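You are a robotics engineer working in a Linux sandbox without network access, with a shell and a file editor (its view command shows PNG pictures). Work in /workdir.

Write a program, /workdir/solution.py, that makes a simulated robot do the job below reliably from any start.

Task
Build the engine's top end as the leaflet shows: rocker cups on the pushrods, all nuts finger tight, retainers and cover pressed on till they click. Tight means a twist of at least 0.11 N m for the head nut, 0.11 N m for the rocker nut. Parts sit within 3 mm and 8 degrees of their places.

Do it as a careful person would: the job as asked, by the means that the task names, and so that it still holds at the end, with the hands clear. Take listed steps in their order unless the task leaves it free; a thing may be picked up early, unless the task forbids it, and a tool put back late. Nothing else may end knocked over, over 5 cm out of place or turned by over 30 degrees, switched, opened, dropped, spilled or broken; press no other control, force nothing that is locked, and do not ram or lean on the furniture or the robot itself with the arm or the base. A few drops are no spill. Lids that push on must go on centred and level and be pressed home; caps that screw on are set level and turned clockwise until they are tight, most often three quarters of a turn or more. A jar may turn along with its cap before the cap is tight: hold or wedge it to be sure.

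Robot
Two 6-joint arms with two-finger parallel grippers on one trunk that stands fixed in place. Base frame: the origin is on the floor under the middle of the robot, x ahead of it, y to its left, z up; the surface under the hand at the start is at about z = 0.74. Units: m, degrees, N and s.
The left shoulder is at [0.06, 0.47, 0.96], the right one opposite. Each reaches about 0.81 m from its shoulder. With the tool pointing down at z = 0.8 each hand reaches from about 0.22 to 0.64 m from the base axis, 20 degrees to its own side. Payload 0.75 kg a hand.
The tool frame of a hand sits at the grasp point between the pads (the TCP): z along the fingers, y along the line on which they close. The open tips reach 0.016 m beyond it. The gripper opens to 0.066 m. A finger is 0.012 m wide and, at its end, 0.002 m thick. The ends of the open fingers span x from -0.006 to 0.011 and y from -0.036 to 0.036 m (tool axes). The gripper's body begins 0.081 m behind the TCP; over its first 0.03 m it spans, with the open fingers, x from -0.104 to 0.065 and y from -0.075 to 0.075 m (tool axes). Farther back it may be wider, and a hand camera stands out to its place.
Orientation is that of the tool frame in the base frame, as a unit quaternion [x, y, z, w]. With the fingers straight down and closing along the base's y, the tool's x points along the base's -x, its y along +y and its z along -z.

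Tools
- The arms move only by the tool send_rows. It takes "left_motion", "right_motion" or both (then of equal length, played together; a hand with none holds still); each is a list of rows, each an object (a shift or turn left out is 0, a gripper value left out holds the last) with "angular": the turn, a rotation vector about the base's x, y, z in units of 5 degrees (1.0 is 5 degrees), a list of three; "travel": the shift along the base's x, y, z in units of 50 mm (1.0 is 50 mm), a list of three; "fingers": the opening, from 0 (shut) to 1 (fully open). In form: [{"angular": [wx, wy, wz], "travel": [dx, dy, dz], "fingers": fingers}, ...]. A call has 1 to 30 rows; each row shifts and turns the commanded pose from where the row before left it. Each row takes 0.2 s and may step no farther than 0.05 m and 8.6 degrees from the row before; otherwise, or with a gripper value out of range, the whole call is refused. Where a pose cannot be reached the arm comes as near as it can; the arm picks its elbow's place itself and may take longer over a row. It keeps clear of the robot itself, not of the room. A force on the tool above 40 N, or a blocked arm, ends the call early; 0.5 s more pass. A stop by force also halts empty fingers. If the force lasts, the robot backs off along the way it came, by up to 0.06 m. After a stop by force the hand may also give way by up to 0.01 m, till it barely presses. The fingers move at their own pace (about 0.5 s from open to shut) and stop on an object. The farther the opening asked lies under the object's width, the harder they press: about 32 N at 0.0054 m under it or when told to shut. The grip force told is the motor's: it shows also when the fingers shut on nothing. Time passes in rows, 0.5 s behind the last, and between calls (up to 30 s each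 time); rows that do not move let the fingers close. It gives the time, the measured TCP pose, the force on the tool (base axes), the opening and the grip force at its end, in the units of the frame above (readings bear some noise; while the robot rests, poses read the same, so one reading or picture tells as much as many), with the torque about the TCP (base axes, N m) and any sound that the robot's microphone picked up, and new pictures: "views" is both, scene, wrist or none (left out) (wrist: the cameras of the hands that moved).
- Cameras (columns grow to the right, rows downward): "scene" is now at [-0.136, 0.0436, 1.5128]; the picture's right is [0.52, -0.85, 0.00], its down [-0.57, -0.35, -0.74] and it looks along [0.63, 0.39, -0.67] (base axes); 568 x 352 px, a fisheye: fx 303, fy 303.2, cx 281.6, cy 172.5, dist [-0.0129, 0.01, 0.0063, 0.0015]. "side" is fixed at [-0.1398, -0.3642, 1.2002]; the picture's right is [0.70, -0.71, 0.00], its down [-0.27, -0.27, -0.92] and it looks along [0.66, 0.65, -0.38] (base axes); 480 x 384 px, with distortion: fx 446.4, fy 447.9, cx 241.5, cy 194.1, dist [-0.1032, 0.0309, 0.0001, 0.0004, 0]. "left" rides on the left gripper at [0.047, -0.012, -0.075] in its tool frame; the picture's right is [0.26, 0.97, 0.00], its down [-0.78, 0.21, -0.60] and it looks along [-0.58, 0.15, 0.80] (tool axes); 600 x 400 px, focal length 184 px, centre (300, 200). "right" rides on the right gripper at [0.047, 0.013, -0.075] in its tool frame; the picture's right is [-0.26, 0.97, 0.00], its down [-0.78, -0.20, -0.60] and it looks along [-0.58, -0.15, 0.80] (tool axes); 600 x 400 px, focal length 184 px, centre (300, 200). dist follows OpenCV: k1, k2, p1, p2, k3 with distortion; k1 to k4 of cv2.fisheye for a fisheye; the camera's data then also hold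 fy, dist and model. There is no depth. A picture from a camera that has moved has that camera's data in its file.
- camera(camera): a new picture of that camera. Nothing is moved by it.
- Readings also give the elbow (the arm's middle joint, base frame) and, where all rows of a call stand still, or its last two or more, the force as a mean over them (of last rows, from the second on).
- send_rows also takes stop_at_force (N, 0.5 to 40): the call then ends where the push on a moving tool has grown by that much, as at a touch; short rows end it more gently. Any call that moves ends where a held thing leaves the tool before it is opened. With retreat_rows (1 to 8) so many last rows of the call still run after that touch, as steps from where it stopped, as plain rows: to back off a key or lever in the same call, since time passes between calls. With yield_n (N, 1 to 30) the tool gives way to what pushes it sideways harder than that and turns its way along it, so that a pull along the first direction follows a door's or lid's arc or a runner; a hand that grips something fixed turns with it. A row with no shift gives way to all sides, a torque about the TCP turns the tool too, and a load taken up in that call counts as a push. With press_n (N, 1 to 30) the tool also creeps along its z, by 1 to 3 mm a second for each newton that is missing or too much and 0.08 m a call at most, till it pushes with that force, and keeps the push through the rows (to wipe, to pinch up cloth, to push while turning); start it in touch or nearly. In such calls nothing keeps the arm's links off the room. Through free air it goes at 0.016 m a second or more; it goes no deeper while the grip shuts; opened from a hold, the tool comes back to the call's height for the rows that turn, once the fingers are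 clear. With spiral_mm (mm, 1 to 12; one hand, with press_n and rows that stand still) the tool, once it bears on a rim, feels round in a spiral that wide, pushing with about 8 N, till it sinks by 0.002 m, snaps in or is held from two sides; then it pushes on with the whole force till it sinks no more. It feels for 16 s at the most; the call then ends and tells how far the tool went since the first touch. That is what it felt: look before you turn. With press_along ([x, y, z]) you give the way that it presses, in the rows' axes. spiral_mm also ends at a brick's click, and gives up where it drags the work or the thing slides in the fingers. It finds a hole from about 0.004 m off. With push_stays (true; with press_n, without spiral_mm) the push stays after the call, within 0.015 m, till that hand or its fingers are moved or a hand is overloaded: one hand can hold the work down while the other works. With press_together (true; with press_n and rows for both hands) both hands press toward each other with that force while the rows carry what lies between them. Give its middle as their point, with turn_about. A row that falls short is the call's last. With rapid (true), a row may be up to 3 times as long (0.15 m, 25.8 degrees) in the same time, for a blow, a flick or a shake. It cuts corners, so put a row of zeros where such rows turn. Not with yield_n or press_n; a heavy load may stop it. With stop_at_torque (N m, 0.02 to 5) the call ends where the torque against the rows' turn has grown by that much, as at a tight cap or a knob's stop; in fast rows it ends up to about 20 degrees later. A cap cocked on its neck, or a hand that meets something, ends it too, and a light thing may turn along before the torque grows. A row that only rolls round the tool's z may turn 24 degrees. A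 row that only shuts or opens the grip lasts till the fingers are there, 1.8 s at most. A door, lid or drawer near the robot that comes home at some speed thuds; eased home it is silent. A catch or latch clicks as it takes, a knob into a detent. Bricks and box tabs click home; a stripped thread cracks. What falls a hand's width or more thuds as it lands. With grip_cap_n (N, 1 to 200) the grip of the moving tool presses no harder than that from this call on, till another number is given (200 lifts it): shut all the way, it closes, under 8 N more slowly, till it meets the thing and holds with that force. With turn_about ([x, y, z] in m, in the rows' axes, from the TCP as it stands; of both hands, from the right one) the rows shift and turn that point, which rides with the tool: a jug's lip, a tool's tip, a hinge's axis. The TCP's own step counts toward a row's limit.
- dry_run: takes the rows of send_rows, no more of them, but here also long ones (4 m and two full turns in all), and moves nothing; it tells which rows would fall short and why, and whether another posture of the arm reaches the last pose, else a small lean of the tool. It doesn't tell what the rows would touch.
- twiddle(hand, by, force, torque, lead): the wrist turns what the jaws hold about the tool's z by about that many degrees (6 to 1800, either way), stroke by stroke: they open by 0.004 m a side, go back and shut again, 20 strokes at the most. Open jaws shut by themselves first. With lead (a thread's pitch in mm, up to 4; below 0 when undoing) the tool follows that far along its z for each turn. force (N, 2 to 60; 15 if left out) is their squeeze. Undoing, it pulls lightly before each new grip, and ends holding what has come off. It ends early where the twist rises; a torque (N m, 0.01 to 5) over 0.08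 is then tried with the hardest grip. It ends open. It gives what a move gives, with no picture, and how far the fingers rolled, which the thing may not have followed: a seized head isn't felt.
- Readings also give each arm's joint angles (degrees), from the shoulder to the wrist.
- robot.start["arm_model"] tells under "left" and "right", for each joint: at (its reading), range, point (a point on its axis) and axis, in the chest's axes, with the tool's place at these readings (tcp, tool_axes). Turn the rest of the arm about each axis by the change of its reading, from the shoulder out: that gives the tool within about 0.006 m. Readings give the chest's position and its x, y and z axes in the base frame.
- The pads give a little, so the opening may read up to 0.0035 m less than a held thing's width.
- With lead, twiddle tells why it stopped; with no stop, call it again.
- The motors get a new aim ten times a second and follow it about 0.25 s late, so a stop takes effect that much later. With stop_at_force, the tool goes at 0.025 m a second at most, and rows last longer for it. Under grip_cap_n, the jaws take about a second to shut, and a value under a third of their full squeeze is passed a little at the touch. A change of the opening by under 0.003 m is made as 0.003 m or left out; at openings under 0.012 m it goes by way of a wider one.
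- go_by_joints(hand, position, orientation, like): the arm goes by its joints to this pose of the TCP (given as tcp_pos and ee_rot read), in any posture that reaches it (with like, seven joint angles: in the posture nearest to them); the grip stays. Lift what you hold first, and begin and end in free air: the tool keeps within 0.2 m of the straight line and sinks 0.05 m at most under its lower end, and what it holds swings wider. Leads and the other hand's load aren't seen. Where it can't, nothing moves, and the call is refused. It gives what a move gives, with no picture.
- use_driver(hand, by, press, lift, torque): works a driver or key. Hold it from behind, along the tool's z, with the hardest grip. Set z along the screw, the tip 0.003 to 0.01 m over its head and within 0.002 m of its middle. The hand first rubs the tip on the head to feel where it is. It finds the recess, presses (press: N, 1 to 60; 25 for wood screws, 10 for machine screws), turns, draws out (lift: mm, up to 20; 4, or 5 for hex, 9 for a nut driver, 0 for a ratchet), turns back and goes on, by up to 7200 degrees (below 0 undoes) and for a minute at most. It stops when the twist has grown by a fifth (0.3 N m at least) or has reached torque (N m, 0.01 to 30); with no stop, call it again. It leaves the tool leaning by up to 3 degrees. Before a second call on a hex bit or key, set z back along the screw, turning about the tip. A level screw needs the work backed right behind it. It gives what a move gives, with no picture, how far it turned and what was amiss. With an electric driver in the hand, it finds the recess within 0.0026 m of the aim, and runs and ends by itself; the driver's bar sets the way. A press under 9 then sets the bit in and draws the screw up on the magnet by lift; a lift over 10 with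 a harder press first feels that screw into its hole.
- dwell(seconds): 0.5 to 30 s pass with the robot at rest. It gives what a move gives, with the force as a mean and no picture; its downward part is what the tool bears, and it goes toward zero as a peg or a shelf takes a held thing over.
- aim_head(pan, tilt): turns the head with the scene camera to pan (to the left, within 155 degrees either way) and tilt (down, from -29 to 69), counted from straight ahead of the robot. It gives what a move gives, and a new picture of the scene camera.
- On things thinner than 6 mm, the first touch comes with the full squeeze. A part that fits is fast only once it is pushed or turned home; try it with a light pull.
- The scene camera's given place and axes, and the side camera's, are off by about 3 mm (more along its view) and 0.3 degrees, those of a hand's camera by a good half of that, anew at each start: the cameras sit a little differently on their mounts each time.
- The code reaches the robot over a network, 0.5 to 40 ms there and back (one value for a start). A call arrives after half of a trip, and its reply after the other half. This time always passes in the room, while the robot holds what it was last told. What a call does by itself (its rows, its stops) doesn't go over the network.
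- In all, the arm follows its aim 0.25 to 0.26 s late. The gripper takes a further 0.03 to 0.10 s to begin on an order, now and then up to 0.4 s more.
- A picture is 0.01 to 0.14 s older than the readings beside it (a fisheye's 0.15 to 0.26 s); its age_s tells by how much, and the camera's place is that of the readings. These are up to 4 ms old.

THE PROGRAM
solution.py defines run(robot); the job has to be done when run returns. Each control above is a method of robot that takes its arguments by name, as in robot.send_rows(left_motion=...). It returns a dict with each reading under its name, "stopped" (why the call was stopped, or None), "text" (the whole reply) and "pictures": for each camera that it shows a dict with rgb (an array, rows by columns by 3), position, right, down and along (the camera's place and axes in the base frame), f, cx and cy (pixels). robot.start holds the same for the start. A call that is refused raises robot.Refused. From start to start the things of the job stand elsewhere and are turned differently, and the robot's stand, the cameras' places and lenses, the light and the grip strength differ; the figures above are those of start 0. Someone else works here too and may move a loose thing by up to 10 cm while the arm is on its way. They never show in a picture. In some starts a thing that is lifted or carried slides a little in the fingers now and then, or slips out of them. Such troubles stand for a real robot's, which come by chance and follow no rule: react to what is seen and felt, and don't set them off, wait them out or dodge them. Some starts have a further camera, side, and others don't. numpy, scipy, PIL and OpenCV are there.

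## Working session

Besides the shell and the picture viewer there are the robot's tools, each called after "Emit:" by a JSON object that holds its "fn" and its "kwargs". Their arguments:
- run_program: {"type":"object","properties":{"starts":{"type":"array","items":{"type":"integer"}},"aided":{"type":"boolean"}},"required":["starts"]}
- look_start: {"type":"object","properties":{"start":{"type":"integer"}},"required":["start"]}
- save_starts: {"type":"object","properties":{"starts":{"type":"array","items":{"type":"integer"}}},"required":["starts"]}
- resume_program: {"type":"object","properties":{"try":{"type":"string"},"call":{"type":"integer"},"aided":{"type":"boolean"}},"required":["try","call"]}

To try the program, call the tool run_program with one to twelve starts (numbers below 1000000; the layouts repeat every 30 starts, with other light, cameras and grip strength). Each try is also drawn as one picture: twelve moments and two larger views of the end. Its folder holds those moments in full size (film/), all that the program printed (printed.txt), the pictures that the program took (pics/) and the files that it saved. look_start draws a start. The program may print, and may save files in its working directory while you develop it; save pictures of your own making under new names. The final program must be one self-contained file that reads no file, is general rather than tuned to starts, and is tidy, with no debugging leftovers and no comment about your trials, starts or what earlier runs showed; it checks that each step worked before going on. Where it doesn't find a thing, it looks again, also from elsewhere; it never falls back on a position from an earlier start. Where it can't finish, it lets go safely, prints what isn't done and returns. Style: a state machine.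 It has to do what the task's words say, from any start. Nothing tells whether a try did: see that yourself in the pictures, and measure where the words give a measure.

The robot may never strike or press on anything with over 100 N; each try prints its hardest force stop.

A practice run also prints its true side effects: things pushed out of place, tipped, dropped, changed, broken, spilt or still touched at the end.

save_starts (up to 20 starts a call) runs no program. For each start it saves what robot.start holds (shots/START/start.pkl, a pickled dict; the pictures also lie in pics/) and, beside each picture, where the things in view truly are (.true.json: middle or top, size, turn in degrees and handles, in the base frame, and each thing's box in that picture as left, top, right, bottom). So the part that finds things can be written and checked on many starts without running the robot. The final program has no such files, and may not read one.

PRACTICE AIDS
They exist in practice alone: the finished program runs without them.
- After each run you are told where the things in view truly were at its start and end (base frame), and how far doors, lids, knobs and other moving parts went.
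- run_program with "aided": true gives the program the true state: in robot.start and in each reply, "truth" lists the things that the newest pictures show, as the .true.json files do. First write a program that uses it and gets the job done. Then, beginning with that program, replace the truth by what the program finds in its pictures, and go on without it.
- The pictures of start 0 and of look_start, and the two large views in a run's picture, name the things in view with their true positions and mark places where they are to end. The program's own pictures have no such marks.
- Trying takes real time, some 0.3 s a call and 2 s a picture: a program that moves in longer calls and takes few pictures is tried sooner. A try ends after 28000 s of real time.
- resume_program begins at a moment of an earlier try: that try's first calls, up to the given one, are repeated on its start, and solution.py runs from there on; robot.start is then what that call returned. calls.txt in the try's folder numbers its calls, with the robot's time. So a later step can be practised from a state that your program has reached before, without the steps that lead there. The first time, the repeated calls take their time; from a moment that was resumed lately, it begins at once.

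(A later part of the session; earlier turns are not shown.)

```bash
cd /workdir; cat src/f_world.py src/g_find.py src/h_hand.py
```

```text
# ------------------------------------------------------------------ where things are, and where the hand truly is

OFFSETS, SAGS, DRIFT, FLANGE, MOUNT = (slice(6 * i, 6 * i + 6) for i in range(5))
DRIFT_SIZE = np.radians([0.08, 0.08, 0.1, 0.2, 0.2, 0.25])
HAND = "hand"


class Thing:
    def __init__(self, kind, pose, parent, slot):
        self.kind = kind
        self.pose = pose          # in its parent's frame
        self.parent = parent      # a thing, HAND, or None for the room
        self.slot = slot          # of its pose's error in the filter
        self.watched = False      # fitted by itself, not as a piece of its parent
        self.shape = kind.shape
        self.support = None       # in the newest picture; None if it was hardly in view


class World:
    """A Kalman filter over the errors of the arm's readings, the camera's mount and the poses of all things."""

    def __init__(self, chain, start):
        self.chain = chain
        tool = frame(np.array(start["left_tcp_pos"]) * 1000, Rotation.from_quat(start["left_ee_rot"]).as_matrix())
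        self.mount = inverse(tool) @ Picture(start["pictures"]["left"]).pose
        self.flange = np.eye(4)
        self.errors = np.zeros(18)
        self.spread = np.diag(np.r_[np.radians([1.2, 0.6, 0.8, 3.5, 2.5, 2.5]), np.radians([0.01, 0.3, 0.3, 0.6, 0.6, 0.01]), DRIFT_SIZE,
                                    0.5, 0.5, 0.5, np.radians([0.3, 0.3, 0.3]), 1, 1, 3, np.radians([0.12, 0.12, 0.12])] ** 2)
        self.things = []
        self.q = chain.rest

    def angle_errors(self, q):
        return self.errors[OFFSETS] + self.errors[SAGS] * self.chain.loads(q) + self.errors[DRIFT]

    def true_angles(self, q):
        return q + self.angle_errors(q)

    def tool(self, q=None):
        return self.chain.pose(self.true_angles(self.q if q is None else q)) @ self.flange

    def solve(self, pose, q=None):
        """The joint readings at which the tool truly has this pose, or None if there are none."""
        wanted = pose @ inverse(self.flange)
        if norm(wanted[:3, 3] - WRIST * wanted[:3, 2] - self.chain.shoulder) > REACH + 7:
            return None
        q = self.chain.seed(wanted) if q is None else self.true_angles(q)
        for _ in range(20):
            reached, motions = self.chain.forward(q)
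            step = np.linalg.solve(motions, difference(wanted, reached))
            q = q + step * min(1.0, 0.4 / (abs(step).max() + 1e-12))
            if abs(step).max() < 1e-4:
                q = q - self.angle_errors(q - self.angle_errors(q))
                inside = (q > self.chain.limits[:, 0] + 0.1).all() and (q < self.chain.limits[:, 1] - 0.1).all()
                return q if inside and q[2] > 18 * DEG else None
        return None

    def wrist_bend(self, pose):
        """The wrist is hard to steer where it is nearly straight."""
        q = self.solve(pose)
        return 0.0 if q is None else q[4]

    def arm_is_at(self, q):
        """The part of the arm's error that no model explains fades as the arm moves on, and new error grows."""
        keep = np.ones(len(self.spread))
        keep[DRIFT] = math.exp(-norm((q - self.q) * (1, 1, 1, 0.6, 0.6, 0.4)) / (30 * DEG) - 0.004)
        self.errors[DRIFT] *= keep[DRIFT]
        self.spread *= np.outer(keep, keep)
        self.spread[DRIFT, DRIFT] += np.diag((1 - keep[DRIFT] ** 2) * DRIFT_SIZE ** 2)
        self.q = q

    def add(self, kind, pose, parent=None):
        size = len(self.spread)
        self.spread = np.pad(self.spread, (0, 6))
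        self.things.append(Thing(kind, pose, parent, slice(size, size + 6)))
        return self.things[-1]

    def loosen(self, thing, motions):
        self.spread[thing.slot, thing.slot] += motions @ motions.T

    def put(self, thing, parent, pose, motions):
        """Forgets where a thing was."""
        thing.parent, thing.pose = parent, pose
        self.spread[thing.slot, :] = self.spread[:, thing.slot] = 0
        self.loosen(thing, motions)

    def pose(self, thing):
        if thing is None:
            return np.eye(4)
        return self.tool() if thing == HAND else self.pose(thing.parent) @ thing.pose

    def slopes(self, thing):
        """How each unknown of the filter moves a thing (base frame, about its origin)."""
        if thing is None:
            return np.zeros((6, len(self.spread)))
        if thing != HAND:
            slopes = self.slopes(thing.parent)
            slopes[:, thing.slot] += adjoint(self.pose(thing))
            return slopes
        pose, motions = self.chain.forward(self.true_angles(self.q))
        slopes = self.slopes(None)
        slopes[:, OFFSETS] = slopes[:, DRIFT] = adjoint(frame(pose[:3, 3])) @ motions
        slopes[:, SAGS] = slopes[:, OFFSETS] * self.chain.loads(self.q)
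        slopes[:, FLANGE] = adjoint(pose @ self.flange)
        return slopes

    def hand_over(self, thing, parent):
        """From now on the thing goes with another parent."""
        pose = self.pose(thing)
        change = np.eye(len(self.spread))
        change[thing.slot] = adjoint(inverse(pose)) @ (self.slopes(thing) - self.slopes(parent))
        self.spread = change @ self.spread @ change.T
        thing.parent, thing.pose = parent, inverse(self.pose(parent)) @ pose

    def correct(self, change):
        self.errors += change[:18]
        self.flange, self.mount = moved(self.flange, change[FLANGE]), moved(self.mount, change[MOUNT])
        for thing in self.things:
            thing.pose = moved(thing.pose, change[thing.slot])

    def tell(self, slopes, misses, sigmas):
        """Takes in what is known without a picture: slopes times the unknowns should come to misses."""
        gain = self.spread @ slopes.T @ np.linalg.inv(slopes @ self.spread @ slopes.T + np.diag(np.square(sigmas)))
        self.correct(gain @ misses)
        self.spread -= gain @ slopes @ self.spread

    def family(self, thing):
        """The shape of a thing with all that is fitted along with it."""
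        shape = Shape().add(thing.shape)
        for child in self.things:
            if child.parent is thing and not child.watched:
                shape.add(self.family(child), child.pose)
        return shape

    def camera(self):
        return self.tool() @ self.mount

    def observe(self, picture, thing, shape, screens=(), least=0.45, blur=(0.12, 0.06), count=4):
        """Fits a thing in a picture of the hand's camera, and learns from it if the picture bears it out."""
        pose, camera = self.pose(thing), self.camera()
        slopes = self.slopes(thing) - self.slopes(HAND)
        slopes[:, MOUNT] -= adjoint(camera)
        slopes = adjoint(inverse(pose)) @ slopes
        floor = slack(*blur, inverse(pose) @ self.tool()) if thing is None else slack(*blur)
        motions = np.linalg.cholesky(slopes @ self.spread @ slopes.T + floor @ floor.T)
        fit = picture.fit(shape, inverse(camera) @ pose, motions, screens, count)
        if fit.support > least:
            gain = self.spread @ slopes.T @ np.linalg.inv(motions).T
            self.correct(gain @ fit.offset)
            self.spread -= gain @ (np.eye(6) - fit.spread) @ gain.T
            self.spread = (self.spread + self.spread.T) / 2
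        return fit

    def mask_fingers(self, picture, gap):
        for points in both_sides(FINGER, gap) + both_sides(KNUCKLE, gap):
            picture.cover(carry(inverse(self.mount), points), 1)

    def screens(self, thing, shapes):
        back = inverse(self.camera())
        return [(shape, back @ self.pose(other)) for other, shape in shapes.items() if other is not thing]

    def shapes(self):
        return {thing: self.family(thing) for thing in self.things if thing.watched}

    def length_in_view(self, picture, thing, shapes, tool):
        """How much of a thing's outline the hand's camera would see from this pose of the tool, in pixels."""
        def in_camera(other):
            carried = other.parent == HAND
            return inverse(self.mount) @ other.pose if carried else inverse(tool @ self.mount) @ self.pose(other)

        screens = [(shape, in_camera(other)) for other, shape in shapes.items() if other is not thing]
        return np.minimum(picture.outline(shapes[thing], in_camera(thing), screens)[2], 4).sum()

    def allow_slip(self, picture, thing, shapes):
        """A part may slide down between the pads or, more rarely, swing round in them; the picture tells whether it has."""
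        guess, screens = inverse(self.mount) @ thing.pose, self.screens(thing, shapes)
        slide = slack((0.2, 0.2, 2.5), 0.3, frame(axes=self.pose(thing)[:3, :3].T))
        swing = slack((3, 0.3, 3), (1, 7, 1), inverse(thing.pose) @ flat(3, 0, 8))
        best, ways = picture.fit(thing.shape, guess, slack(0.3, 0.5), screens, 0), None
        for motions, margin in ((slide, 0.13), (swing, 0.22)):
            fit = picture.fit(thing.shape, guess, motions, screens, 6)
            if fit.support > 0.42 + margin and fit.evidence > best.evidence + margin * max(best.length, 60):
                best, ways = fit, motions
        if ways is not None:
            thing.pose = self.mount @ best.pose
            self.loosen(thing, ways / 4)
        self.loosen(thing, slide / 10)

    def study(self, picture, gap):
        """Fits all watched things in a picture of the hand's camera, the best seen first."""
        self.mask_fingers(picture, gap)
        shapes = self.shapes()
        lengths = {thing: self.length_in_view(picture, thing, shapes, self.tool()) for thing in shapes}
        for thing in sorted(shapes, key=lambda t: -lengths[t]):
            thing.support = None
            if lengths[thing] > (150 if thing.kind.tints else 25):
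                if thing.parent == HAND:
                    self.allow_slip(picture, thing, shapes)
                thing.support = self.observe(picture, thing, shapes[thing], self.screens(thing, shapes)).support

    def pinch(self, thing):
        """The shutting pads draw a part to their middle and square it up."""
        self.hand_over(thing, HAND)
        kind = thing.kind
        spot = np.r_[kind.at[:2], min(kind.low + 5, kind.height)]
        self.loosen(thing, slack((0.4, 5, 0.4), (5, 1.0, 5 if kind.period else 0.1), frame(spot, thing.pose[:3, :3].T)))
        for _ in range(2):
            closing, ways = thing.pose[1, :3], [UP]
            if kind.closings:
                ways.append(np.cross(UP, min((spin(c * DEG * UP)[:, 0] for c in kind.closings), key=lambda v: v @ closing)))
            slopes = np.zeros((1 + len(ways), len(self.spread)))
            slopes[:, thing.slot] = [np.r_[closing, np.cross(spot, closing)]] + [np.r_[0, 0, 0, np.cross(way, closing)] for way in ways]
            misses = [-carry(thing.pose, spot)[1]] + [-closing @ way for way in ways]
            self.tell(slopes, np.array(misses), [0.25] + [0.7 * DEG] * len(ways))
# ------------------------------------------------------------------ finding the big things from afar

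WORK_AREA = np.mgrid[120:860:8.0, -350:950:8.0, TABLE:TABLE + 1].reshape(3, -1).T


def table_places(picture, camera, tints):
    """The places of the work area that lie within the outline of the table's top."""
    green = sample(tints["table"], picture.project(carry(inverse(camera), WORK_AREA))[:, None])[:, 0] > 0.6
    grid = green.reshape(len(np.unique(WORK_AREA[:, 0])), -1).astype(np.uint8)
    grid = cv2.morphologyEx(grid, cv2.MORPH_OPEN, np.ones((4, 4), np.uint8))
    if not grid.any():
        return WORK_AREA
    patches = cv2.connectedComponents(grid)[1]
    sizes = np.bincount(patches[patches > 0])
    grid = (sizes[patches] > sizes.max() / 12).astype(np.uint8)
    cv2.fillConvexPoly(grid, cv2.convexHull(cv2.findNonZero(grid)), 1)
    return WORK_AREA[cv2.erode(grid, np.ones((5, 5), np.uint8)).ravel() > 0]


def colour_peaks(picture, camera, tints, kind, places, count):
    """The places, out of a list, round which the picture shows the colours of a kind of thing."""
    back, score = inverse(camera), np.zeros(len(places))
    for name, points, weight in kind.tints:
        where = picture.project(carry(back, places[:, None] + points + kind.rest * UP))
        score += weight * sample(tints[name] * picture.free, where).mean(1)
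    peaks = []
    while len(peaks) < count and score.max() > 0.2:
        peaks.append((places[score.argmax()] + kind.rest * UP, score.max()))
        score[norm(places - places[score.argmax()], axis=1) < 45] = 0
    return peaks


def find_from_afar(picture, camera, tints, kind, shape, screens, places):
    """The pose of a big thing that stands somewhere on the table, and how well the picture bears it out."""
    back, best = inverse(camera), (None, 0.0)
    centred = Shape().add(shape, flat(*-kind.at[:2] * (kind is TRAY)))
    peaks = colour_peaks(picture, camera, tints, kind, places, 14)
    for rank, (place, score) in enumerate(peaks):
        if best[1] > 0.4 and (rank > 2 or score < 0.7 * peaks[0][1]):
            break
        size = np.ptp(shape.edges[:, :2], axis=0).max()
        yaws = np.arange(-120 * DEG, -60 * DEG, 0.03) if kind is LEAFLET else np.arange(0, kind.period, 14 / size)
        for _, pose in picture.sweep(centred, camera, frame(place), 150 if kind is LEAFLET else 0.1 * size + 12, 3 + size / 150, yaws)[:6]:
            fit = picture.fit(centred, back @ pose, slack((3, 3, 1), (0, 0, 3)), screens, 1)
            if fit.support > best[1]:
                pose = camera @ fit.pose @ flat(*-kind.at[:2] * (kind is TRAY))
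                best = flat(*pose[:2, 3], TABLE + kind.rest, heading(pose)), fit.support
    return best


def find_nearby(world, picture, thing, around, span):
    """The pose of a thing that stands upright somewhere round a place, and how well the hand's picture bears it out."""
    kind, camera, room = thing.kind, world.camera(), Room(world, [thing])
    back, screens = inverse(camera), []
    for other in world.things:
        if other is not thing and other.kind is not LEAFLET:
            screens.append((other.shape, back @ world.pose(other)))
            if not other.kind.tints:
                picture.cover(carry(screens[-1][1], other.kind.skin), 1)
    size = np.ptp(kind.skin[:, :2], axis=0).max()
    yaws = np.arange(0, kind.period, min(7 / size, 0.35)) if kind.period else [0.0]
    if kind.tints:
        yaws = [yaw for yaw in yaws if abs(wrap(yaw, kind.period)) < 50 * DEG]
    tile, found = 20 + size / 8, []
    for dx, dy in np.mgrid[-span:span + tile:2 * tile, -span:span + tile:2 * tile].reshape(2, -1).T:
        for level in (TABLE + kind.rest, TABLE + TRAY.rest)[:1 if kind.tints else 2]:
            guess = flat(around[0, 3] + dx, around[1, 3] + dy, level, heading(around))
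            if math.hypot(dx, dy) < span + tile and (guess[:3, 3] - camera[:3, 3]) @ camera[:3, 2] > 40:
                found += picture.sweep(kind.shape, camera, guess, tile, 1.3 + size / 80, yaws)[:2]
    best = (None, 0.0)
    for _, pose in sorted(found, key=lambda f: -f[0])[:25]:
        fit = picture.fit(kind.shape, back @ pose, slack((1.5, 1.5, 0.3), (0, 0, 4)), screens, 1)
        whole = np.minimum(picture.outline(kind.shape, fit.pose, anywhere=True)[2], 4).sum()
        pose, score = camera @ fit.pose, fit.support * min(1.0, fit.length / (0.6 * whole + 1))
        if score > best[1] and (kind.tints or room.stands_free(kind, pose)):
            best = pose, score
    return best
# ------------------------------------------------------------------ moving the hand among the things


class Trouble(Exception):
    """A step did not work out."""


class Room:
    """All that the hand may run into."""

    def __init__(self, world, without=()):
        self.items = [(thing.kind.shape, inverse(world.pose(thing)), norm(thing.kind.skin, axis=1).max())
                      for thing in world.things if thing.parent != HAND and thing not in without]

    def clearance(self, points, sizes=0.0, enough=30.0):
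        sizes = np.broadcast_to(sizes, len(points))
        least = min(enough, (points[:, 2] - TABLE - sizes).min())
        for shape, back, radius in self.items:
            local = carry(back, points)
            near = norm(local, axis=1) - sizes < radius + least
            if near.any():
                least = min(least, (shape.distance(local[near]) - sizes[near]).min())
        return least

    def stands_free(self, kind, pose):
        """Whether a thing at pose rests on something and runs into nothing."""
        return self.clearance(carry(pose, kind.skin)) > -2.5 and self.clearance(pose[None, :3, 3]) < 2.5


class Hand:
    """The left hand: it goes to true poses, and looks."""

    def __init__(self, robot):
        self.robot = robot
        self.arm = Arm(robot)
        self.world = World(self.arm.chain, robot.start)
        self.picture = None

    @property
    def held(self):
        return next((thing for thing in self.world.things if thing.parent == HAND), None)

    def bear(self, weight):
        """A change of the payload bends the arm in a way that the readings do not show."""
        change = weight - self.arm.stiction.payload
        self.world.spread[OFFSETS, OFFSETS] += np.diag(np.radians([0.005, 0.03, 0.03, 0.06, 0.06, 0.02]) * change) ** 2
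        self.arm.stiction.payload = weight

    def note(self, look):
        """Takes in the arm's newest reply."""
        self.world.arm_is_at(self.arm.q)
        if look:
            data = self.arm.reply.get("pictures", {}).get("left") or self.robot.camera(camera="left")["pictures"]["left"]
            self.picture = Picture(data)
            self.world.study(self.picture, self.arm.gap)

    def look(self):
        self.arm.reply.pop("pictures", None)
        self.note(True)

    def follow(self, path, opening=None, look=False, free=True):
        done = self.arm.follow(path, opening, look, free)
        if self.held and self.arm.gap < self.held.kind.width - 4.5:
            self.note(False)
            raise Trouble(f"the {self.held.kind.name} has left the fingers")
        self.note(look)
        return done

    def fingers(self, opening, look=False, **options):
        self.arm.fingers(opening, look, **options)
        self.note(look)

    def straight_path(self, start, goal, q, step):
        change = difference(goal, start)
        count = int(max(norm(change[:3]) / step, norm(change[3:]) / (6 * DEG))) + 1
        path = []
        for share in np.arange(1, count + 1) / count:
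            q = self.world.solve(nudged(start, share * change), q)
            if q is None:
                return None
            path.append(q)
        return path

    def line(self, goal, step=8.0, point=(0, 0, TIP), still=0.7, **options):
        """Goes straight to goal. Wrist joints that would turn by less than `still` degrees stay at rest, since they
        move in jerks; the arm's big joints then bring the given point of the tool to its place."""
        world, now = self.world, self.arm.q
        path = self.straight_path(world.tool(), goal, now, step)
        if path is None:
            raise Trouble("a pose is out of reach")
        resting = abs(path[-1] - now) < np.radians([0, 0, 0, still, still, still])
        for q in path:
            wanted = carry(world.tool(q), point)
            q[resting] = now[resting]
            for _ in range(2):
                pose, motions = world.chain.forward(world.true_angles(q))
                place = carry(pose @ world.flange, point)
                slope = motions[:3, :3] + np.cross(motions[3:, :3].T, place - pose[:3, 3]).T
                q[:3] += np.linalg.solve(slope.T @ slope + 25 * np.eye(3), slope.T @ (wanted - place))
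        path = np.array(path)
        idle = abs(path - now).max(0) < 0.025 * DEG
        path[:, idle] = now[idle]
        return self.follow(path, **options)

    def home_in(self, goal, beside, above, tries=4, step=3.0, point=(0, 0, TIP), free=True):
        """Goes to a goal that each new picture corrects, till a point of the tool is near enough to its place."""
        for _ in range(tries):
            self.line(goal(), step, point, look=True, free=free)
            miss = carry(self.world.tool(), point) - carry(goal(), point)
            if norm(miss[:2]) < beside and abs(miss[2]) < above:
                return True
        return False

    def drawn_in(self, pose):
        """The pose, drawn toward the shoulder as far as it takes to reach it."""
        away = pose[:3, 3] - WRIST * pose[:3, 2] - self.world.chain.shoulder
        allowed = math.sqrt(max((REACH - 16) ** 2 - away[2] ** 2, 0))
        return frame(pose[:3, 3] - unit(away * (1, 1, 0)) * max(0.0, norm(away[:2]) - allowed), pose[:3, :3])

    def body(self, gaps):
        points, sizes = (np.concatenate(part) for part in zip(*[hand_points(gap) for gap in gaps]))
        if self.held:
            skin = carry(self.held.pose, self.held.kind.skin)
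            points, sizes = np.r_[points, skin], np.r_[sizes, np.zeros(len(skin))]
        return points, sizes

    def travel(self, goal, opening=None, look=True):
        """Goes to goal over everything: up, across and down, no higher than it has to."""
        world, room = self.world, Room(self.world)
        start, first, last = world.tool(), self.arm.q, world.solve(goal)
        if last is None:
            raise Trouble("a pose is out of reach")
        points, sizes = self.body([self.arm.gap] if opening is None else np.linspace(self.arm.gap, opening, 3))

        def clearance(q):
            return room.clearance(carry(world.tool(q), points), sizes)

        ends, best = (clearance(first), clearance(last)), (-1e9, None)
        low, high = sorted((start[2, 3], goal[2, 3]))
        for level in [low] + list(np.arange(high, max(high, TABLE + 340) + 1, 20)):
            corners = [first]
            for pose, q in ((start, first), (goal, last)):
                corners.append(world.solve(self.drawn_in(raised(pose, level - pose[2, 3])), q) if level > pose[2, 3] + 1 else q)
            if any(q is None for q in corners):
                continue
            path, way = self.timed(corners + [last])
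            wanted = np.minimum(18, np.minimum(ends[0] - 1.5 + 0.25 * way, ends[1] - 1.5 + 0.25 * (way[-1] - way)))
            spare = min(clearance(q) - need for q, need in zip(path, wanted))
            if spare > best[0]:
                best = spare, path
            if spare > 0:
                break
        if best[0] < -12:
            raise Trouble("there is no free way")
        if not self.follow(best[1], opening, look):
            raise Trouble("the arm was stopped on its way")

    def view(self, thing, stances, opening=None):
        """Goes to the one of these poses from which a thing is seen best, and looks."""
        world, room, shapes = self.world, Room(self.world), self.world.shapes()
        points, sizes = self.body([opening or self.arm.gap])
        stances = [tool for tool in stances if world.solve(tool) is not None and room.clearance(carry(tool, points), sizes) > 14]
        if stances:
            self.travel(max(stances, key=lambda tool: world.length_in_view(self.picture, thing, shapes, tool)), opening)
        return bool(stances)

    def timed(self, corners):
        """Rows through a list of joint angles, slow at the corners; and the way covered at each row."""
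        path, way = [], [0.0]
        for a, b in zip(corners, corners[1:]):
            change = difference(self.world.chain.pose(b), self.world.chain.pose(a))
            length = max(norm(change[:3]), 4.0 * abs(b - a).max() / DEG)
            if length > 0.5:
                count = int(length / 24 + 2.2)
                shares = (1 - np.cos(np.arange(1, count + 1) * math.pi / count)) / 2
                path += [a + share * (b - a) for share in shares]
                way += list(way[-1] + shares * length)
        return (path, np.array(way[1:])) if path else ([corners[-1]], np.zeros(1))
```

```bash
cd /workdir; cat src/i_survey.py src/j_plan.py dev/h.py dev/lg.py dev/ov.py dev/tr.py
```

```text
# ------------------------------------------------------------------ looking for things

RIGHT_REST = (300.0, -400.0, 1060.0)
LOOKOUT = frame((290, 500, 1080), pointing(0))
HEAD_AIMS = ((28, 48), (40, 52), (15, 44))


def stances_round(place, distances, heights, tilts):
    """Poses of the tool all round a place, with the camera looking toward it."""
    return [frame(place + height * UP - distance * spin(yaw * UP)[:, 0], pointing(yaw, tilt * DEG))
            for yaw in np.radians(range(-150, 151, 30)) for distance in distances for height in heights for tilt in tilts]


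class Scout:
    """Finds the big things with the head's camera, and all else with the hand's."""

    def __init__(self, robot, hand):
        self.robot, self.hand, self.world = robot, hand, hand.world

    def clear_view(self):
        start, arm = self.robot.start, self.hand.arm
        shift = np.array(RIGHT_REST) - np.array(start["right_tcp_pos"]) * 1000
        count = int(norm(shift) / 30) + 1
        rise = [{"travel": [0, 0, max(shift[2], 0) / 200]}] * 4
        shift[2] = min(shift[2], 0)
        arm.take(self.robot.send_rows(right_motion=rise + [{"travel": (shift / count / 50).tolist()}] * count, views="none"))
        arm.relax()
        self.hand.note(False)
        self.hand.follow(self.hand.timed([arm.q, self.world.solve(LOOKOUT)])[0], OPEN)

    def find_big(self, things):
        """Looks for big things on the table, from three aims of the head if need be. Returns those not found."""
        world, missing = self.world, list(things)
        for pan, tilt in HEAD_AIMS:
            picture = Picture(self.robot.aim_head(pan=pan, tilt=tilt)["pictures"]["scene"])
            back = inverse(picture.pose)
            tints = picture.tints(carry(back, WORK_AREA[abs(WORK_AREA[:, :2] - (450, 350)).max(1) < 220]))
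            places = table_places(picture, picture.pose, tints)
            places = places[norm((places - world.chain.shoulder)[:, :2], axis=1) < REACH + WRIST]
            for thing in list(missing):
                for other in world.things:
                    if other.kind.tints and other.parent is None and other not in missing:
                        picture.cover(carry(back @ other.pose, other.kind.skin), 1)
                pose, support = find_from_afar(picture, picture.pose, tints, thing.kind, world.family(thing), (), places)
                if support > 0.3:
                    world.put(thing, None, pose, slack((6, 6, 1), (0.1, 0.1, 1.5)))
                    missing.remove(thing)
            if not missing:
                break
        return missing

    def find_kit(self):
        world, kit = self.world, {}
        for kind in (BLOCK, TRAY, GASKET, COVER, LEAFLET, CYLINDER_HEAD):
            kit[kind] = [world.add(kind, np.eye(4))]
            kit[kind][0].watched = kind is not LEAFLET
        big = list(world.things)
        for kind, places in TRAY_PLACES.items():
            kit[kind] = [world.add(kind, flat(x, y), kit[TRAY][0]) for x, y in places]
        for thing in self.find_big(big):
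            if thing.kind is not LEAFLET:
                raise Trouble(f"the {thing.kind.name} is nowhere to be seen")
            world.things.remove(thing)
        cover = kit[COVER][0]
        if abs(wrap(heading(cover.pose) - heading(kit[BLOCK][0].pose))) > 90 * DEG:
            cover.pose = cover.pose @ flat(yaw=math.pi)
        return kit

    def gauge_arm(self, kit):
        """Learns where the fingers are in the hand's picture, and how the arm's readings err."""
        world, hand = self.world, self.hand
        block, tray = world.pose(kit[BLOCK][0])[:3, 3], carry(world.pose(kit[TRAY][0]), (0, 60, 0))
        world.observe(Picture(self.robot.camera(camera="left")["pictures"]["left"]), HAND, finger_shape(hand.arm.gap), least=0.3)
        hand.travel(frame((block[0] - 30, block[1], TABLE + 300), pointing(0)), look=False)
        picture = Picture(self.robot.camera(camera="left")["pictures"]["left"])
        world.mask_fingers(picture, hand.arm.gap)
        everything = Shape()
        for thing, shape in world.shapes().items():
            everything.add(shape, world.pose(thing))
        world.observe(picture, None, everything, least=0.25, blur=(4, 0.5), count=10)
        world.study(picture, hand.arm.gap)
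        for (x, y, _), height, yaw, tilt in ((block, 230, -70, 5), (tray, 170, -40, 20), (block, 200, 50, 15), (block, 170, 0, 0)):
            goal = hand.drawn_in(frame((x, y, TABLE + height), pointing(yaw * DEG, tilt * DEG)))
            if world.solve(goal) is not None:
                hand.travel(goal)

    def turned_round(self, thing):
        """From afar a big thing looks much the same either way round; the hand's picture decides."""
        world = self.world
        screens, motions = world.screens(thing, world.shapes()), slack((5, 5, 1), (0.5, 0.5, 2))
        guess = inverse(world.camera()) @ world.pose(thing)
        fit = self.hand.picture.fit(thing.shape, guess @ flat(yaw=math.pi), motions, screens)
        if fit.support < max(0.45, (thing.support or 0) + 0.05):
            return False
        world.put(thing, thing.parent, inverse(world.pose(thing.parent)) @ world.camera() @ fit.pose, motions / 2)
        return True

    def find_again(self, thing):
        """Looks for a thing that is not where it was thought to be."""
        world, hand = self.world, self.hand
        around = world.pose(thing)
        for yaw in (None, 0, 70, -70, 140, -140):
            if yaw is not None:
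                toward = math.atan2(*(around[:2, 3] - world.chain.shoulder[:2])[::-1]) + yaw * DEG
                place = np.r_[around[:2, 3], TABLE + 130] - 20 * spin(toward * UP)[:, 0]
                if not hand.view(thing, [hand.drawn_in(frame(place + height * UP, pointing(toward))) for height in (0, 40, 80)], OPEN):
                    continue
            pose, score = find_nearby(world, hand.picture, thing, around, 105)
            if score > 0.45:
                world.put(thing, thing.parent, inverse(world.pose(thing.parent)) @ pose, slack((2, 2, 0.2), (0.2, 0.2, 6)))
                return
            if thing.kind.tints:
                hand.travel(LOOKOUT, look=False)
                if not self.find_big([thing]):
                    return
        raise Trouble(f"the {thing.kind.name} is nowhere to be seen")
# ------------------------------------------------------------------ choosing grips


def grip_pose(kind, pose, axes, rake=0.0):
    """The tool's pose for taking a thing at pose; with rake, the thing lies that far off the middle of the fingers."""
    tool = frame(carry(pose, kind.at) - axes @ (kind.pinch + (0, rake, 0)), axes)
    lowest = carry(tool, np.concatenate(both_sides(TIP_CORNERS, kind.width + 2 * abs(rake))))[:, 2].min()
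    return raised(tool, pose[2, 3] + kind.low - lowest)


def reach(world, tool):
    return norm(tool[:3, 3] - WRIST * tool[:3, 2] - world.chain.shoulder)


def lever(world, tool):
    """How far out the weight of the hand and its load acts on the shoulder."""
    return norm((tool[:3, 3] - 0.63 * WRIST * tool[:3, 2] - world.chain.shoulder)[:2])


def stance_cost(world, room, tool, opening, rise):
    """How awkward it is to come down by `rise` to this pose of the tool; None if it cannot be done."""
    if max(reach(world, tool), reach(world, raised(tool, rise))) > REACH + 8:
        return None
    q, above = world.solve(tool), world.solve(raised(tool, rise))
    if q is None or above is None or min(q[2], above[2]) < 30 * DEG or abs(q[4]) < 10 * DEG:
        return None
    points, sizes = hand_points(opening)
    clear = [room.clearance(carry(raised(tool, height), points), sizes, 10) for height in (0, 6, 18)]
    if min(clear) < -1.5:
        return None
    return (3 * max(0.0, 1 - min(clear)) + 0.4 * max(0.0, 7 - min(clear[1:])) + (q[5] / (80 * DEG)) ** 2
            + (q[3] / (50 * DEG)) ** 2 + max(0.0, 45 - q[2] / DEG) / 10)


class Grip:
    def __init__(self, thing, yaw, tilt, roll, rake):
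        self.kind, self.yaw, self.tilt, self.roll, self.rake = thing.kind, yaw, tilt, roll, rake
        self.opening = min(OPEN, thing.kind.width + thing.kind.spare + 2 * abs(rake))

    def tool(self, pose, above=0.0):
        """Round things are gripped at a yaw in the room, all others at a yaw of their own."""
        yaw = self.yaw + (heading(pose) if self.kind.closings else 0.0)
        return raised(grip_pose(self.kind, pose, pointing(yaw, self.tilt, self.roll), self.rake), above)


def choose_grip(world, thing, tilts, target, rise):
    """The handiest grip on a thing; if a target is given, the same grip must serve there too."""
    kind, pose, room = thing.kind, world.pose(thing), Room(world, [thing])
    yaws = np.radians([c - 90 for c in kind.closings] if kind.closings else range(-180, 180, 12))
    best = (math.inf, None)
    for rake, roll in ((0, 0), (9, 0), (-9, 0), (18, 0), (-18, 0), (18, 8), (-18, -8), (18, -8), (-18, 8)):
        for tilt in tilts:
            for yaw in yaws:
                cost = abs(tilt - kind.tilt) / 8 + abs(rake) / 3 + abs(roll) + 3 * bool(kind.pitch and tilt)
                grip = Grip(thing, yaw, tilt * DEG, roll * DEG, rake)
                stances = [grip.tool(pose)] + ([] if target is None else [target @ inverse(pose) @ grip.tool(pose)])
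                for tool, opening in zip(stances, (grip.opening, kind.width + 8)):
                    more = stance_cost(world, room, tool, opening, rise) if cost < best[0] else None
                    cost = math.inf if more is None else cost + more
                if cost < best[0]:
                    best = cost, grip
        if kind is not ROCKER:
            break
    return best[1]
"""Development harness: logging, checkpoints."""
import os
for _k in ('OMP_NUM_THREADS','OPENBLAS_NUM_THREADS'): os.environ[_k]='1'
from v import *
from rec import *
import v as _v, io, re, sys
np.set_printoptions(suppress=True,linewidth=200,precision=2)
KINDS={k.name:k for k in vars(_v).values() if isinstance(k,Kind)}
LOG=[None]
def log(*a):
    if LOG[0] is None: LOG[0]=open('log.txt','w')
    print(*a,file=LOG[0],flush=True)
def both(*a): log('!!',*a);print(*a)
_v.print=both
class P(pickle.Pickler):
    def persistent_id(s,o):
        if isinstance(o,Kind): return 'k'+o.name
        if isinstance(o,(Rec,Play)): return 'robot'
        if isinstance(o,Picture): return 'none'
        if isinstance(o,Shape):
            for k in KINDS.values():
                if k.shape is o: return 's'+k.name
        if isinstance(o,np.ndarray) and o.ndim==3 and o.dtype==np.uint8: return 'none'
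def save(b,tag=''):
    with open('ck_%04d_%.2f.pkl'%(b.robot.n,b.hand.arm.reply['t']),'wb') as f: P(f).dump((b,b.robot.n))
def restore(path,robot):
    class U(pickle.Unpickler):
        def persistent_load(s,i): return robot if i=='robot' else None if i=='none' else KINDS[i[1:]] if i[0]=='k' else KINDS[i[1:]].shape
    b,robot.n=U(open(path,'rb')).load();return b
def begin(robot):
    robot=Rec(robot)
    if robot.start['t']>1:
        c=glob.glob('/workdir/runs/*_start%s/ck_*.pkl'%os.getcwd().split('start')[-1]);c=[f for f in c if abs(float(f.split('_')[-1][:-4])-robot.start['t'])<2.5]
        for f in sorted(c,reverse=True):
            b=restore(f,robot)
            if np.abs(np.array(b.hand.arm.reply['left_joint angles'])-robot.start['left_joint angles']).max()<0.25:
                both('resumed',f);robot.base=robot.n;robot._put('resumed',{},f)
                [setattr(j,'idle',getattr(j,'idle',[])) or setattr(j,'strokes',getattr(j,'strokes',0)) for j in b.jobs];b.hand.picture=Picture(robot.start['pictures']['left']);b.world.mask_fingers(b.hand.picture,b.arm.gap);return b
        raise SystemExit('no checkpoint')
    return Builder(robot)
def pose6(p): return '%s %s'%(p[:3,3].round(1),(spin_vector(p[:3,:3])/DEG).round(1))
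def state(hand):
    r=hand.arm.reply
    return 'F%s gap %.1f/%.0fN'%(np.array(r['left_ft_force']).round(0).astype(int),hand.arm.gap,r['left_grasp_force'])
def sups(w): return ' '.join('%s:%.2f'%(t.kind.name.replace(' ','')[:7],t.support) for t in w.things if t.watched and t.support is not None)
def extra(r):
    keep=[l for l in r['text'].split('\n') if not re.match(r'(t|(left|right) joints allow.*|stops so far.*|(left|right)_mean force|left_\w+( angles)?|right_\w+( angles)?|chest \w+|head pan, tilt|truth)\s*:',l)]
    return ' | '.join(keep)[:300]
B=[None]
def off():
    b=B[0]
    if b is None or b.job is None: return ''
    o=b.offset()
    return 'OFF '+pose6(o) if norm(o[:2,3])<15 else ''
def wrap_method(cls,name):
    f=getattr(cls,name)
    def g(s,*a,**k):
        r=f(s,*a,**k);w=s.world
        e=''
        if a and isinstance(a[0],np.ndarray) and a[0].shape==(4,4):
            d=difference(w.tool(),a[0]);e='err %s %s'%((carry(w.tool(),(0,0,TIP))-carry(a[0],(0,0,TIP))).round(1),(d[3:]/DEG).round(1))
        look=k.get('look',name in('travel','look'))
        log(' ',s.robot.n,'t%.0f'%s.arm.reply['t'],name,e,state(s),sups(w) if look else '',('held %s %.0f'%(s.held.pose[:3,3].round(1),180-lean(s.held.pose)/DEG)) if s.held and look else '',off() if look else '')
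        return r
    setattr(cls,name,g)
for n in('line','travel','fingers','look'): wrap_method(Hand,n)
_take=Arm.take
def take(s,reply):
    e=extra(reply) if 'text' in reply and reply is not s.robot.start else ''
    if e: log('    >>',s.robot.n,e)
    return _take(s,reply)
Arm.take=take
_roll=Arm.roll
def roll(s,angle,*a,**k):
    q=s.q[5];r=_roll(s,angle,*a,**k);b=B[0];e=''
    if b and s.reply.get('truth'):
        p=b.seat();t=[t for t in s.reply['truth'] if t['name']==b.job.kind.name and np.hypot(t['centre'][0]*1000-p[0,3],t['centre'][1]*1000-p[1,3])<20]
        if t: e='true %s %s'%(t[0]['yaw'],t[0]['centre'][2])
    log(' ',s.robot.n,'t%.0f roll %.0f>%.0f tw %.2f'%(s.reply['t'],q/DEG,s.q[5]/DEG,s.twist()),state(b.hand) if b else '',e);return r
Arm.roll=roll
_note=Hand.note
def note(s,look):
    _note(s,look)
    if look and sys._getframe(1).f_code.co_name=='screw': log(' ',s.robot.n,'seen',sups(s.world),off(),'miss',(difference(s.world.tool(),B[0].over_nut())*[1,1,1,57,57,57]).round(1))
Hand.note=note
_slip=World.allow_slip
def slip(s,pic,thing,shapes):
    p=thing.pose;_slip(s,pic,thing,shapes)
    if p is not thing.pose: log('    SLIP',pose6(thing.pose@inverse(p)),(thing.pose[:3,3]-p[:3,3]).round(1))
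World.allow_slip=slip
_near=_v.find_nearby
def near(*a,**k):
    r=_near(*a,**k);log('    nearby %.2f'%r[1],pose6(r[0]) if r[0] is not None else '');return r
_v.find_nearby=near
_study=World.study
def study(s,pic,gap):
    _study(s,pic,gap)
    if B[0]:
        back=inverse(s.camera());sh=s.shapes()
        uv=[pic.project(carry(back@s.pose(t),pic.outline(sh[t],back@s.pose(t),s.screens(t,sh))[0])).astype(np.float32) for t in sh]
        pickle.dump((uv,[t.kind.name for t in sh],cv2.imencode('.jpg',pic.rgb[:,:,::-1],[1,95])[1]),open('ov_%04d.pkl'%B[0].robot.n,'wb'))
World.study=study
def go(b,until=None):
    B[0]=b;t0=time.process_time();last=None
    while b.state:
        if b.state!='survey' and b.robot.n!=last and b.state in('approach','carry','insert','start_nut','recover','search','tighten','press','check'): save(b);last=b.robot.n
        st=b.state;log('==',b.robot.n,st,b.job.kind.name if b.job else '','left',len(b.jobs),'tries',b.job.tries if b.job else 0,'cpu %.0f'%(time.process_time()-t0))
        b.step()
        if st=='approach' and getattr(b,'grip',None): g=b.grip;log('    grip yaw %.0f tilt %.0f rake %.0f'%(g.yaw/DEG,g.tilt/DEG,g.rake),(b.arm.q/DEG).round(0),pose6(b.world.pose(b.job.thing)))
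        if until and until(b): save(b);break
def run(robot): go(begin(robot))
"""lg.py run [a b]: the log, shortened"""
import sys,glob,re
d=glob.glob('/workdir/runs/'+sys.argv[1])[0];a,b=(int(sys.argv[2]),int(sys.argv[3])) if len(sys.argv)>3 else (0,10**6);n=0
brief='-b' in sys.argv
for l in open(d+'/log.txt'):
    m=re.match(r'\s*(==|>>)?\s*(\d+) ',l)
    if m: n=int(m[2])
    if not a<=n<=b: continue
    if brief and re.match(r'  \d',l): continue
    l=re.sub(r' (tray|cover|gasket):0\.[4-9]\d','',l) if 'held' in l or 'OFF' in l else l
    l=re.sub(r'\[ +','[',l);l=re.sub(r' +\]',']',l);l=re.sub(r'  +',' ',l);l=re.sub(r'(\d)\.( |\])',r'\1\2',l).replace(' left ',' L').replace(' tries ',' T').replace('; the commanded pose is now the measured one','').replace('the twist at the wrist rose to the torque asked for','TIGHT')
    l=re.sub(r'(?<![0-9])0\.','.',l);l=re.sub(r' cpu \d+','',l);l=re.sub(r'(err \[[^\]]*\]) \[[^\]]*\]',r'\1',l) if '-r' not in sys.argv else l
    print(l.rstrip()[:200])
"""ov.py run 'n n n' [box x0,y0,x1,y1] [scale] [cols] [raw]"""
import sys,pickle,cv2,numpy as np,glob
from mont import mont
d=glob.glob('/workdir/runs/'+sys.argv[1])[0];ns=sys.argv[2].split()
have=sorted(int(f[-8:-4]) for f in glob.glob(d+'/ov_*.pkl'))
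N=[]
for n in ns:
    if '-' in n: a,b=map(int,n.split('-'));N+=[h for h in have if a<=h<=b]
    elif int(n) in have: N.append(int(n))
box=np.array([int(x) for x in (sys.argv[3] if len(sys.argv)>3 and sys.argv[3]!='all' else '0,0,600,400').split(',')]);s=float(sys.argv[4]) if len(sys.argv)>4 else 1;cols=int(sys.argv[5]) if len(sys.argv)>5 else 3
ims=[]
for n in N:
    uv,names,png=pickle.load(open(d+'/ov_%04d.pkl'%n,'rb'));im=cv2.imdecode(png,1)
    im=(255*(im/255.)**.8).astype(np.uint8)
    c=cv2.resize(im[box[1]:box[3],box[0]:box[2]],None,fx=s,fy=s,interpolation=cv2.INTER_CUBIC)
    if len(sys.argv)<=6:
      for k,U in enumerate(uv):
        for u in U: cv2.circle(c,tuple((((np.clip(u,-999,999)-box[:2]+.5)*s-.5)*8).astype(int)),5 if s<2 else 8,[(0,0,255),(0,255,0),(255,255,0),(255,0,255),(0,255,255)][k%5],-1,cv2.LINE_AA,3)
    ims.append(cv2.rotate(c,cv2.ROTATE_180))
mont(ims,cols,'/workdir/tmp/m.png',1,N)
"""tr.py run name a b: the truth of a thing per call"""
import sys,glob
from rec import *
d=glob.glob('/workdir/runs/'+sys.argv[1])[0];c=read(d);base=0
if c[1][0]=='resumed': base=int(c[1][2].split('ck_')[1][:4])-1
for i,(n,k,r) in enumerate(c):
    i+=base
    if int(sys.argv[3])<=i<=int(sys.argv[4]) and isinstance(r,dict) and r.get('truth'):
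        print(i,[{a:b for a,b in t.items() if a not in('box','name','boxes')} if len(sys.argv)>5 else (t['centre'],t.get('yaw')) for t in r['truth'] if sys.argv[2] in t['name']])
```

```bash
cd /workdir; ls runs | tail -5; python3 dev/lg.py 028_start1 -b 0 9999 2>/dev/null | head -0; python3 dev/lg.py 028_start1 0 9999 -b | grep -v "screw head nut" | grep -v "^ *>>.*TIGHT" | tail -90 | cut -c1-170
```

```text
025_start3
025_start7
026_start1
027_start1
028_start1
 grip yaw -12 tilt 0 rake 0 [16 10 101 1 68 4] [432.5 356.2 882.3] [2.7 -2.4 -130.6]
== 351 grasp retainer L9 T2
== 354 insert retainer L9 T2
== 355 press retainer L9 T2
 >> 360 stopped in row 7 (left hand): the force on the tool passed its limit at 41 N (the readings are from after the stop)
== 361 release retainer L9 T2
== 363 check retainer L9 T2
!! check: the retainer is not home
== 363 recover retainer L9 T3
== 366 approach retainer L9 T3
 grip yaw -12 tilt 0 rake 0 [16 11 101 1 68 4] [433.6 356 880.4] [4.8 -4 -130.8]
== 367 grasp retainer L9 T3
== 370 insert retainer L9 T3
== 371 press retainer L9 T3
 >> 372 heard: snap
== 373 release retainer L9 T3
== 375 check retainer L9 T3
== 375 next retainer L8 T3
== 375 approach retainer L8 T0
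 grip yaw -48 tilt 0 rake 0 [45 51 58 1 71 -2] [442.6 71.8 751.7] [.2 -.2 -116]
== 376 grasp retainer L8 T0
== 379 lift retainer L8 T0
== 380 carry retainer L8 T0
== 381 insert retainer L8 T0
== 386 press retainer L8 T0
== 392 release retainer L8 T0
== 394 check retainer L8 T0
!! check: the retainer is not home
== 394 recover retainer L8 T1
== 397 approach retainer L8 T1
 grip yaw -24 tilt 0 rake 0 [22 13 98 1 70 -1] [432.1 313 881.5] [1.7 -4.5 -91.1]
== 398 grasp retainer L8 T1
== 401 insert retainer L8 T1
== 402 press retainer L8 T1
 >> 403 heard: snap
== 404 release retainer L8 T1
== 406 check retainer L8 T1
== 406 next retainer L7 T1
== 406 approach pushrod L7 T0
 grip yaw -48 tilt 32 rake 0 [47 57 33 0 59 -0] [518.9 -43.9 752.2] [.1 -.3 -116.1]
== 407 grasp pushrod L7 T0
== 414 lift pushrod L7 T0
== 415 carry pushrod L7 T0
== 416 insert pushrod L7 T0
 >> 419 the Ltool went since the first touch: [-.0002, .0026, -.0027]
 >> 429 the Ltool went since the first touch: [.0012, .0015, -.0025]
 SLIP [-6.6 -.1 -5.2] [-.8 4.2 .5] [-.2 1.6 -9.6]
 SLIP [.8 .1 -.6] [.4 -5.9 -.3] [-7.4 -.7 4.7]
 >> 439 the Ltool went since the first touch: [.0057, .0052, -.0067] | stopped in row 10 (left hand): it sank and bears again, or is held from two sides
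 SLIP [-1.8 -0 -4.3] [-.3 -9.6 .2] [-16.3 .5 2.4]
 >> 454 the Ltool went since the first touch: [.0045, -.0009, -.0073] | stopped in row 10 (left hand): it sank and bears again, or is held from two sides
!! insert: the pushrod does not go home
== 456 recover pushrod L7 T1
== 458 carry pushrod L7 T1
== 459 insert pushrod L7 T1
 >> 478 the Ltool went since the first touch: [.0025, -.0013, -.0055] | stopped in row 10 (left hand): it sank and bears again, or is held from two sides
!! insert: the pushrod does not go home
== 480 recover pushrod L7 T2
== 482 carry pushrod L7 T2
== 483 insert pushrod L7 T2
 >> 499 the Ltool went since the first touch: [.0034, -.0009, -.006] | stopped in row 10 (left hand): it sank and bears again, or is held from two sides
!! insert: the pushrod does not go home
== 501 recover pushrod L7 T3
== 503 carry pushrod L7 T3
== 504 insert pushrod L7 T3
 >> 520 the Ltool went since the first touch: [.0033, -.0013, -.0052] | stopped in row 10 (left hand): it sank and bears again, or is held from two sides
!! insert: the pushrod does not go home
== 522 recover pushrod L7 T4
== 524 carry pushrod L7 T4
== 525 insert pushrod L7 T4
 >> 541 the Ltool went since the first touch: [.0026, .0036, -.0058] | stopped in row 10 (left hand): it sank and bears again, or is held from two sides
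== 543 release pushrod L7 T4
== 545 check pushrod L7 T4
!! check: the pushrod is not home
== 547 recover pushrod L7 T5
== 550 approach pushrod L7 T5
 grip yaw -12 tilt 0 rake 0 [13 20 86 1 74 2] [490.4 359.2 785.9] [2.8 5.3 -69.6]
== 552 search pushrod L7 T5
 nearby .32 [563.4 356.8 740] [0 0 -69.7]
 nearby .35 [571.7 358.9 740] [0 0 -69.7]
 nearby .06 [514.9 392.2 750] [-0 0 -69.7]
 nearby .39 [436.5 421.2 740] [0 -0 -69.7]
 nearby .46 [524.8 274.4 740] [-0 -0 -69.7]
== 558 approach pushrod L7 T6
 grip yaw 0 tilt 0 rake 0 [22 34 72 1 74 22] [524.8 274.5 740] [-0 0 -69.7]
== 560 search pushrod L7 T6
== 560 give_up pushrod L7 T7
== 560 finish pushrod L7 T7
== 561 report pushrod L7 T7
!! Not done: pushrod, pushrod, rocker, rocker, rocker nut, rocker nut, cover
```

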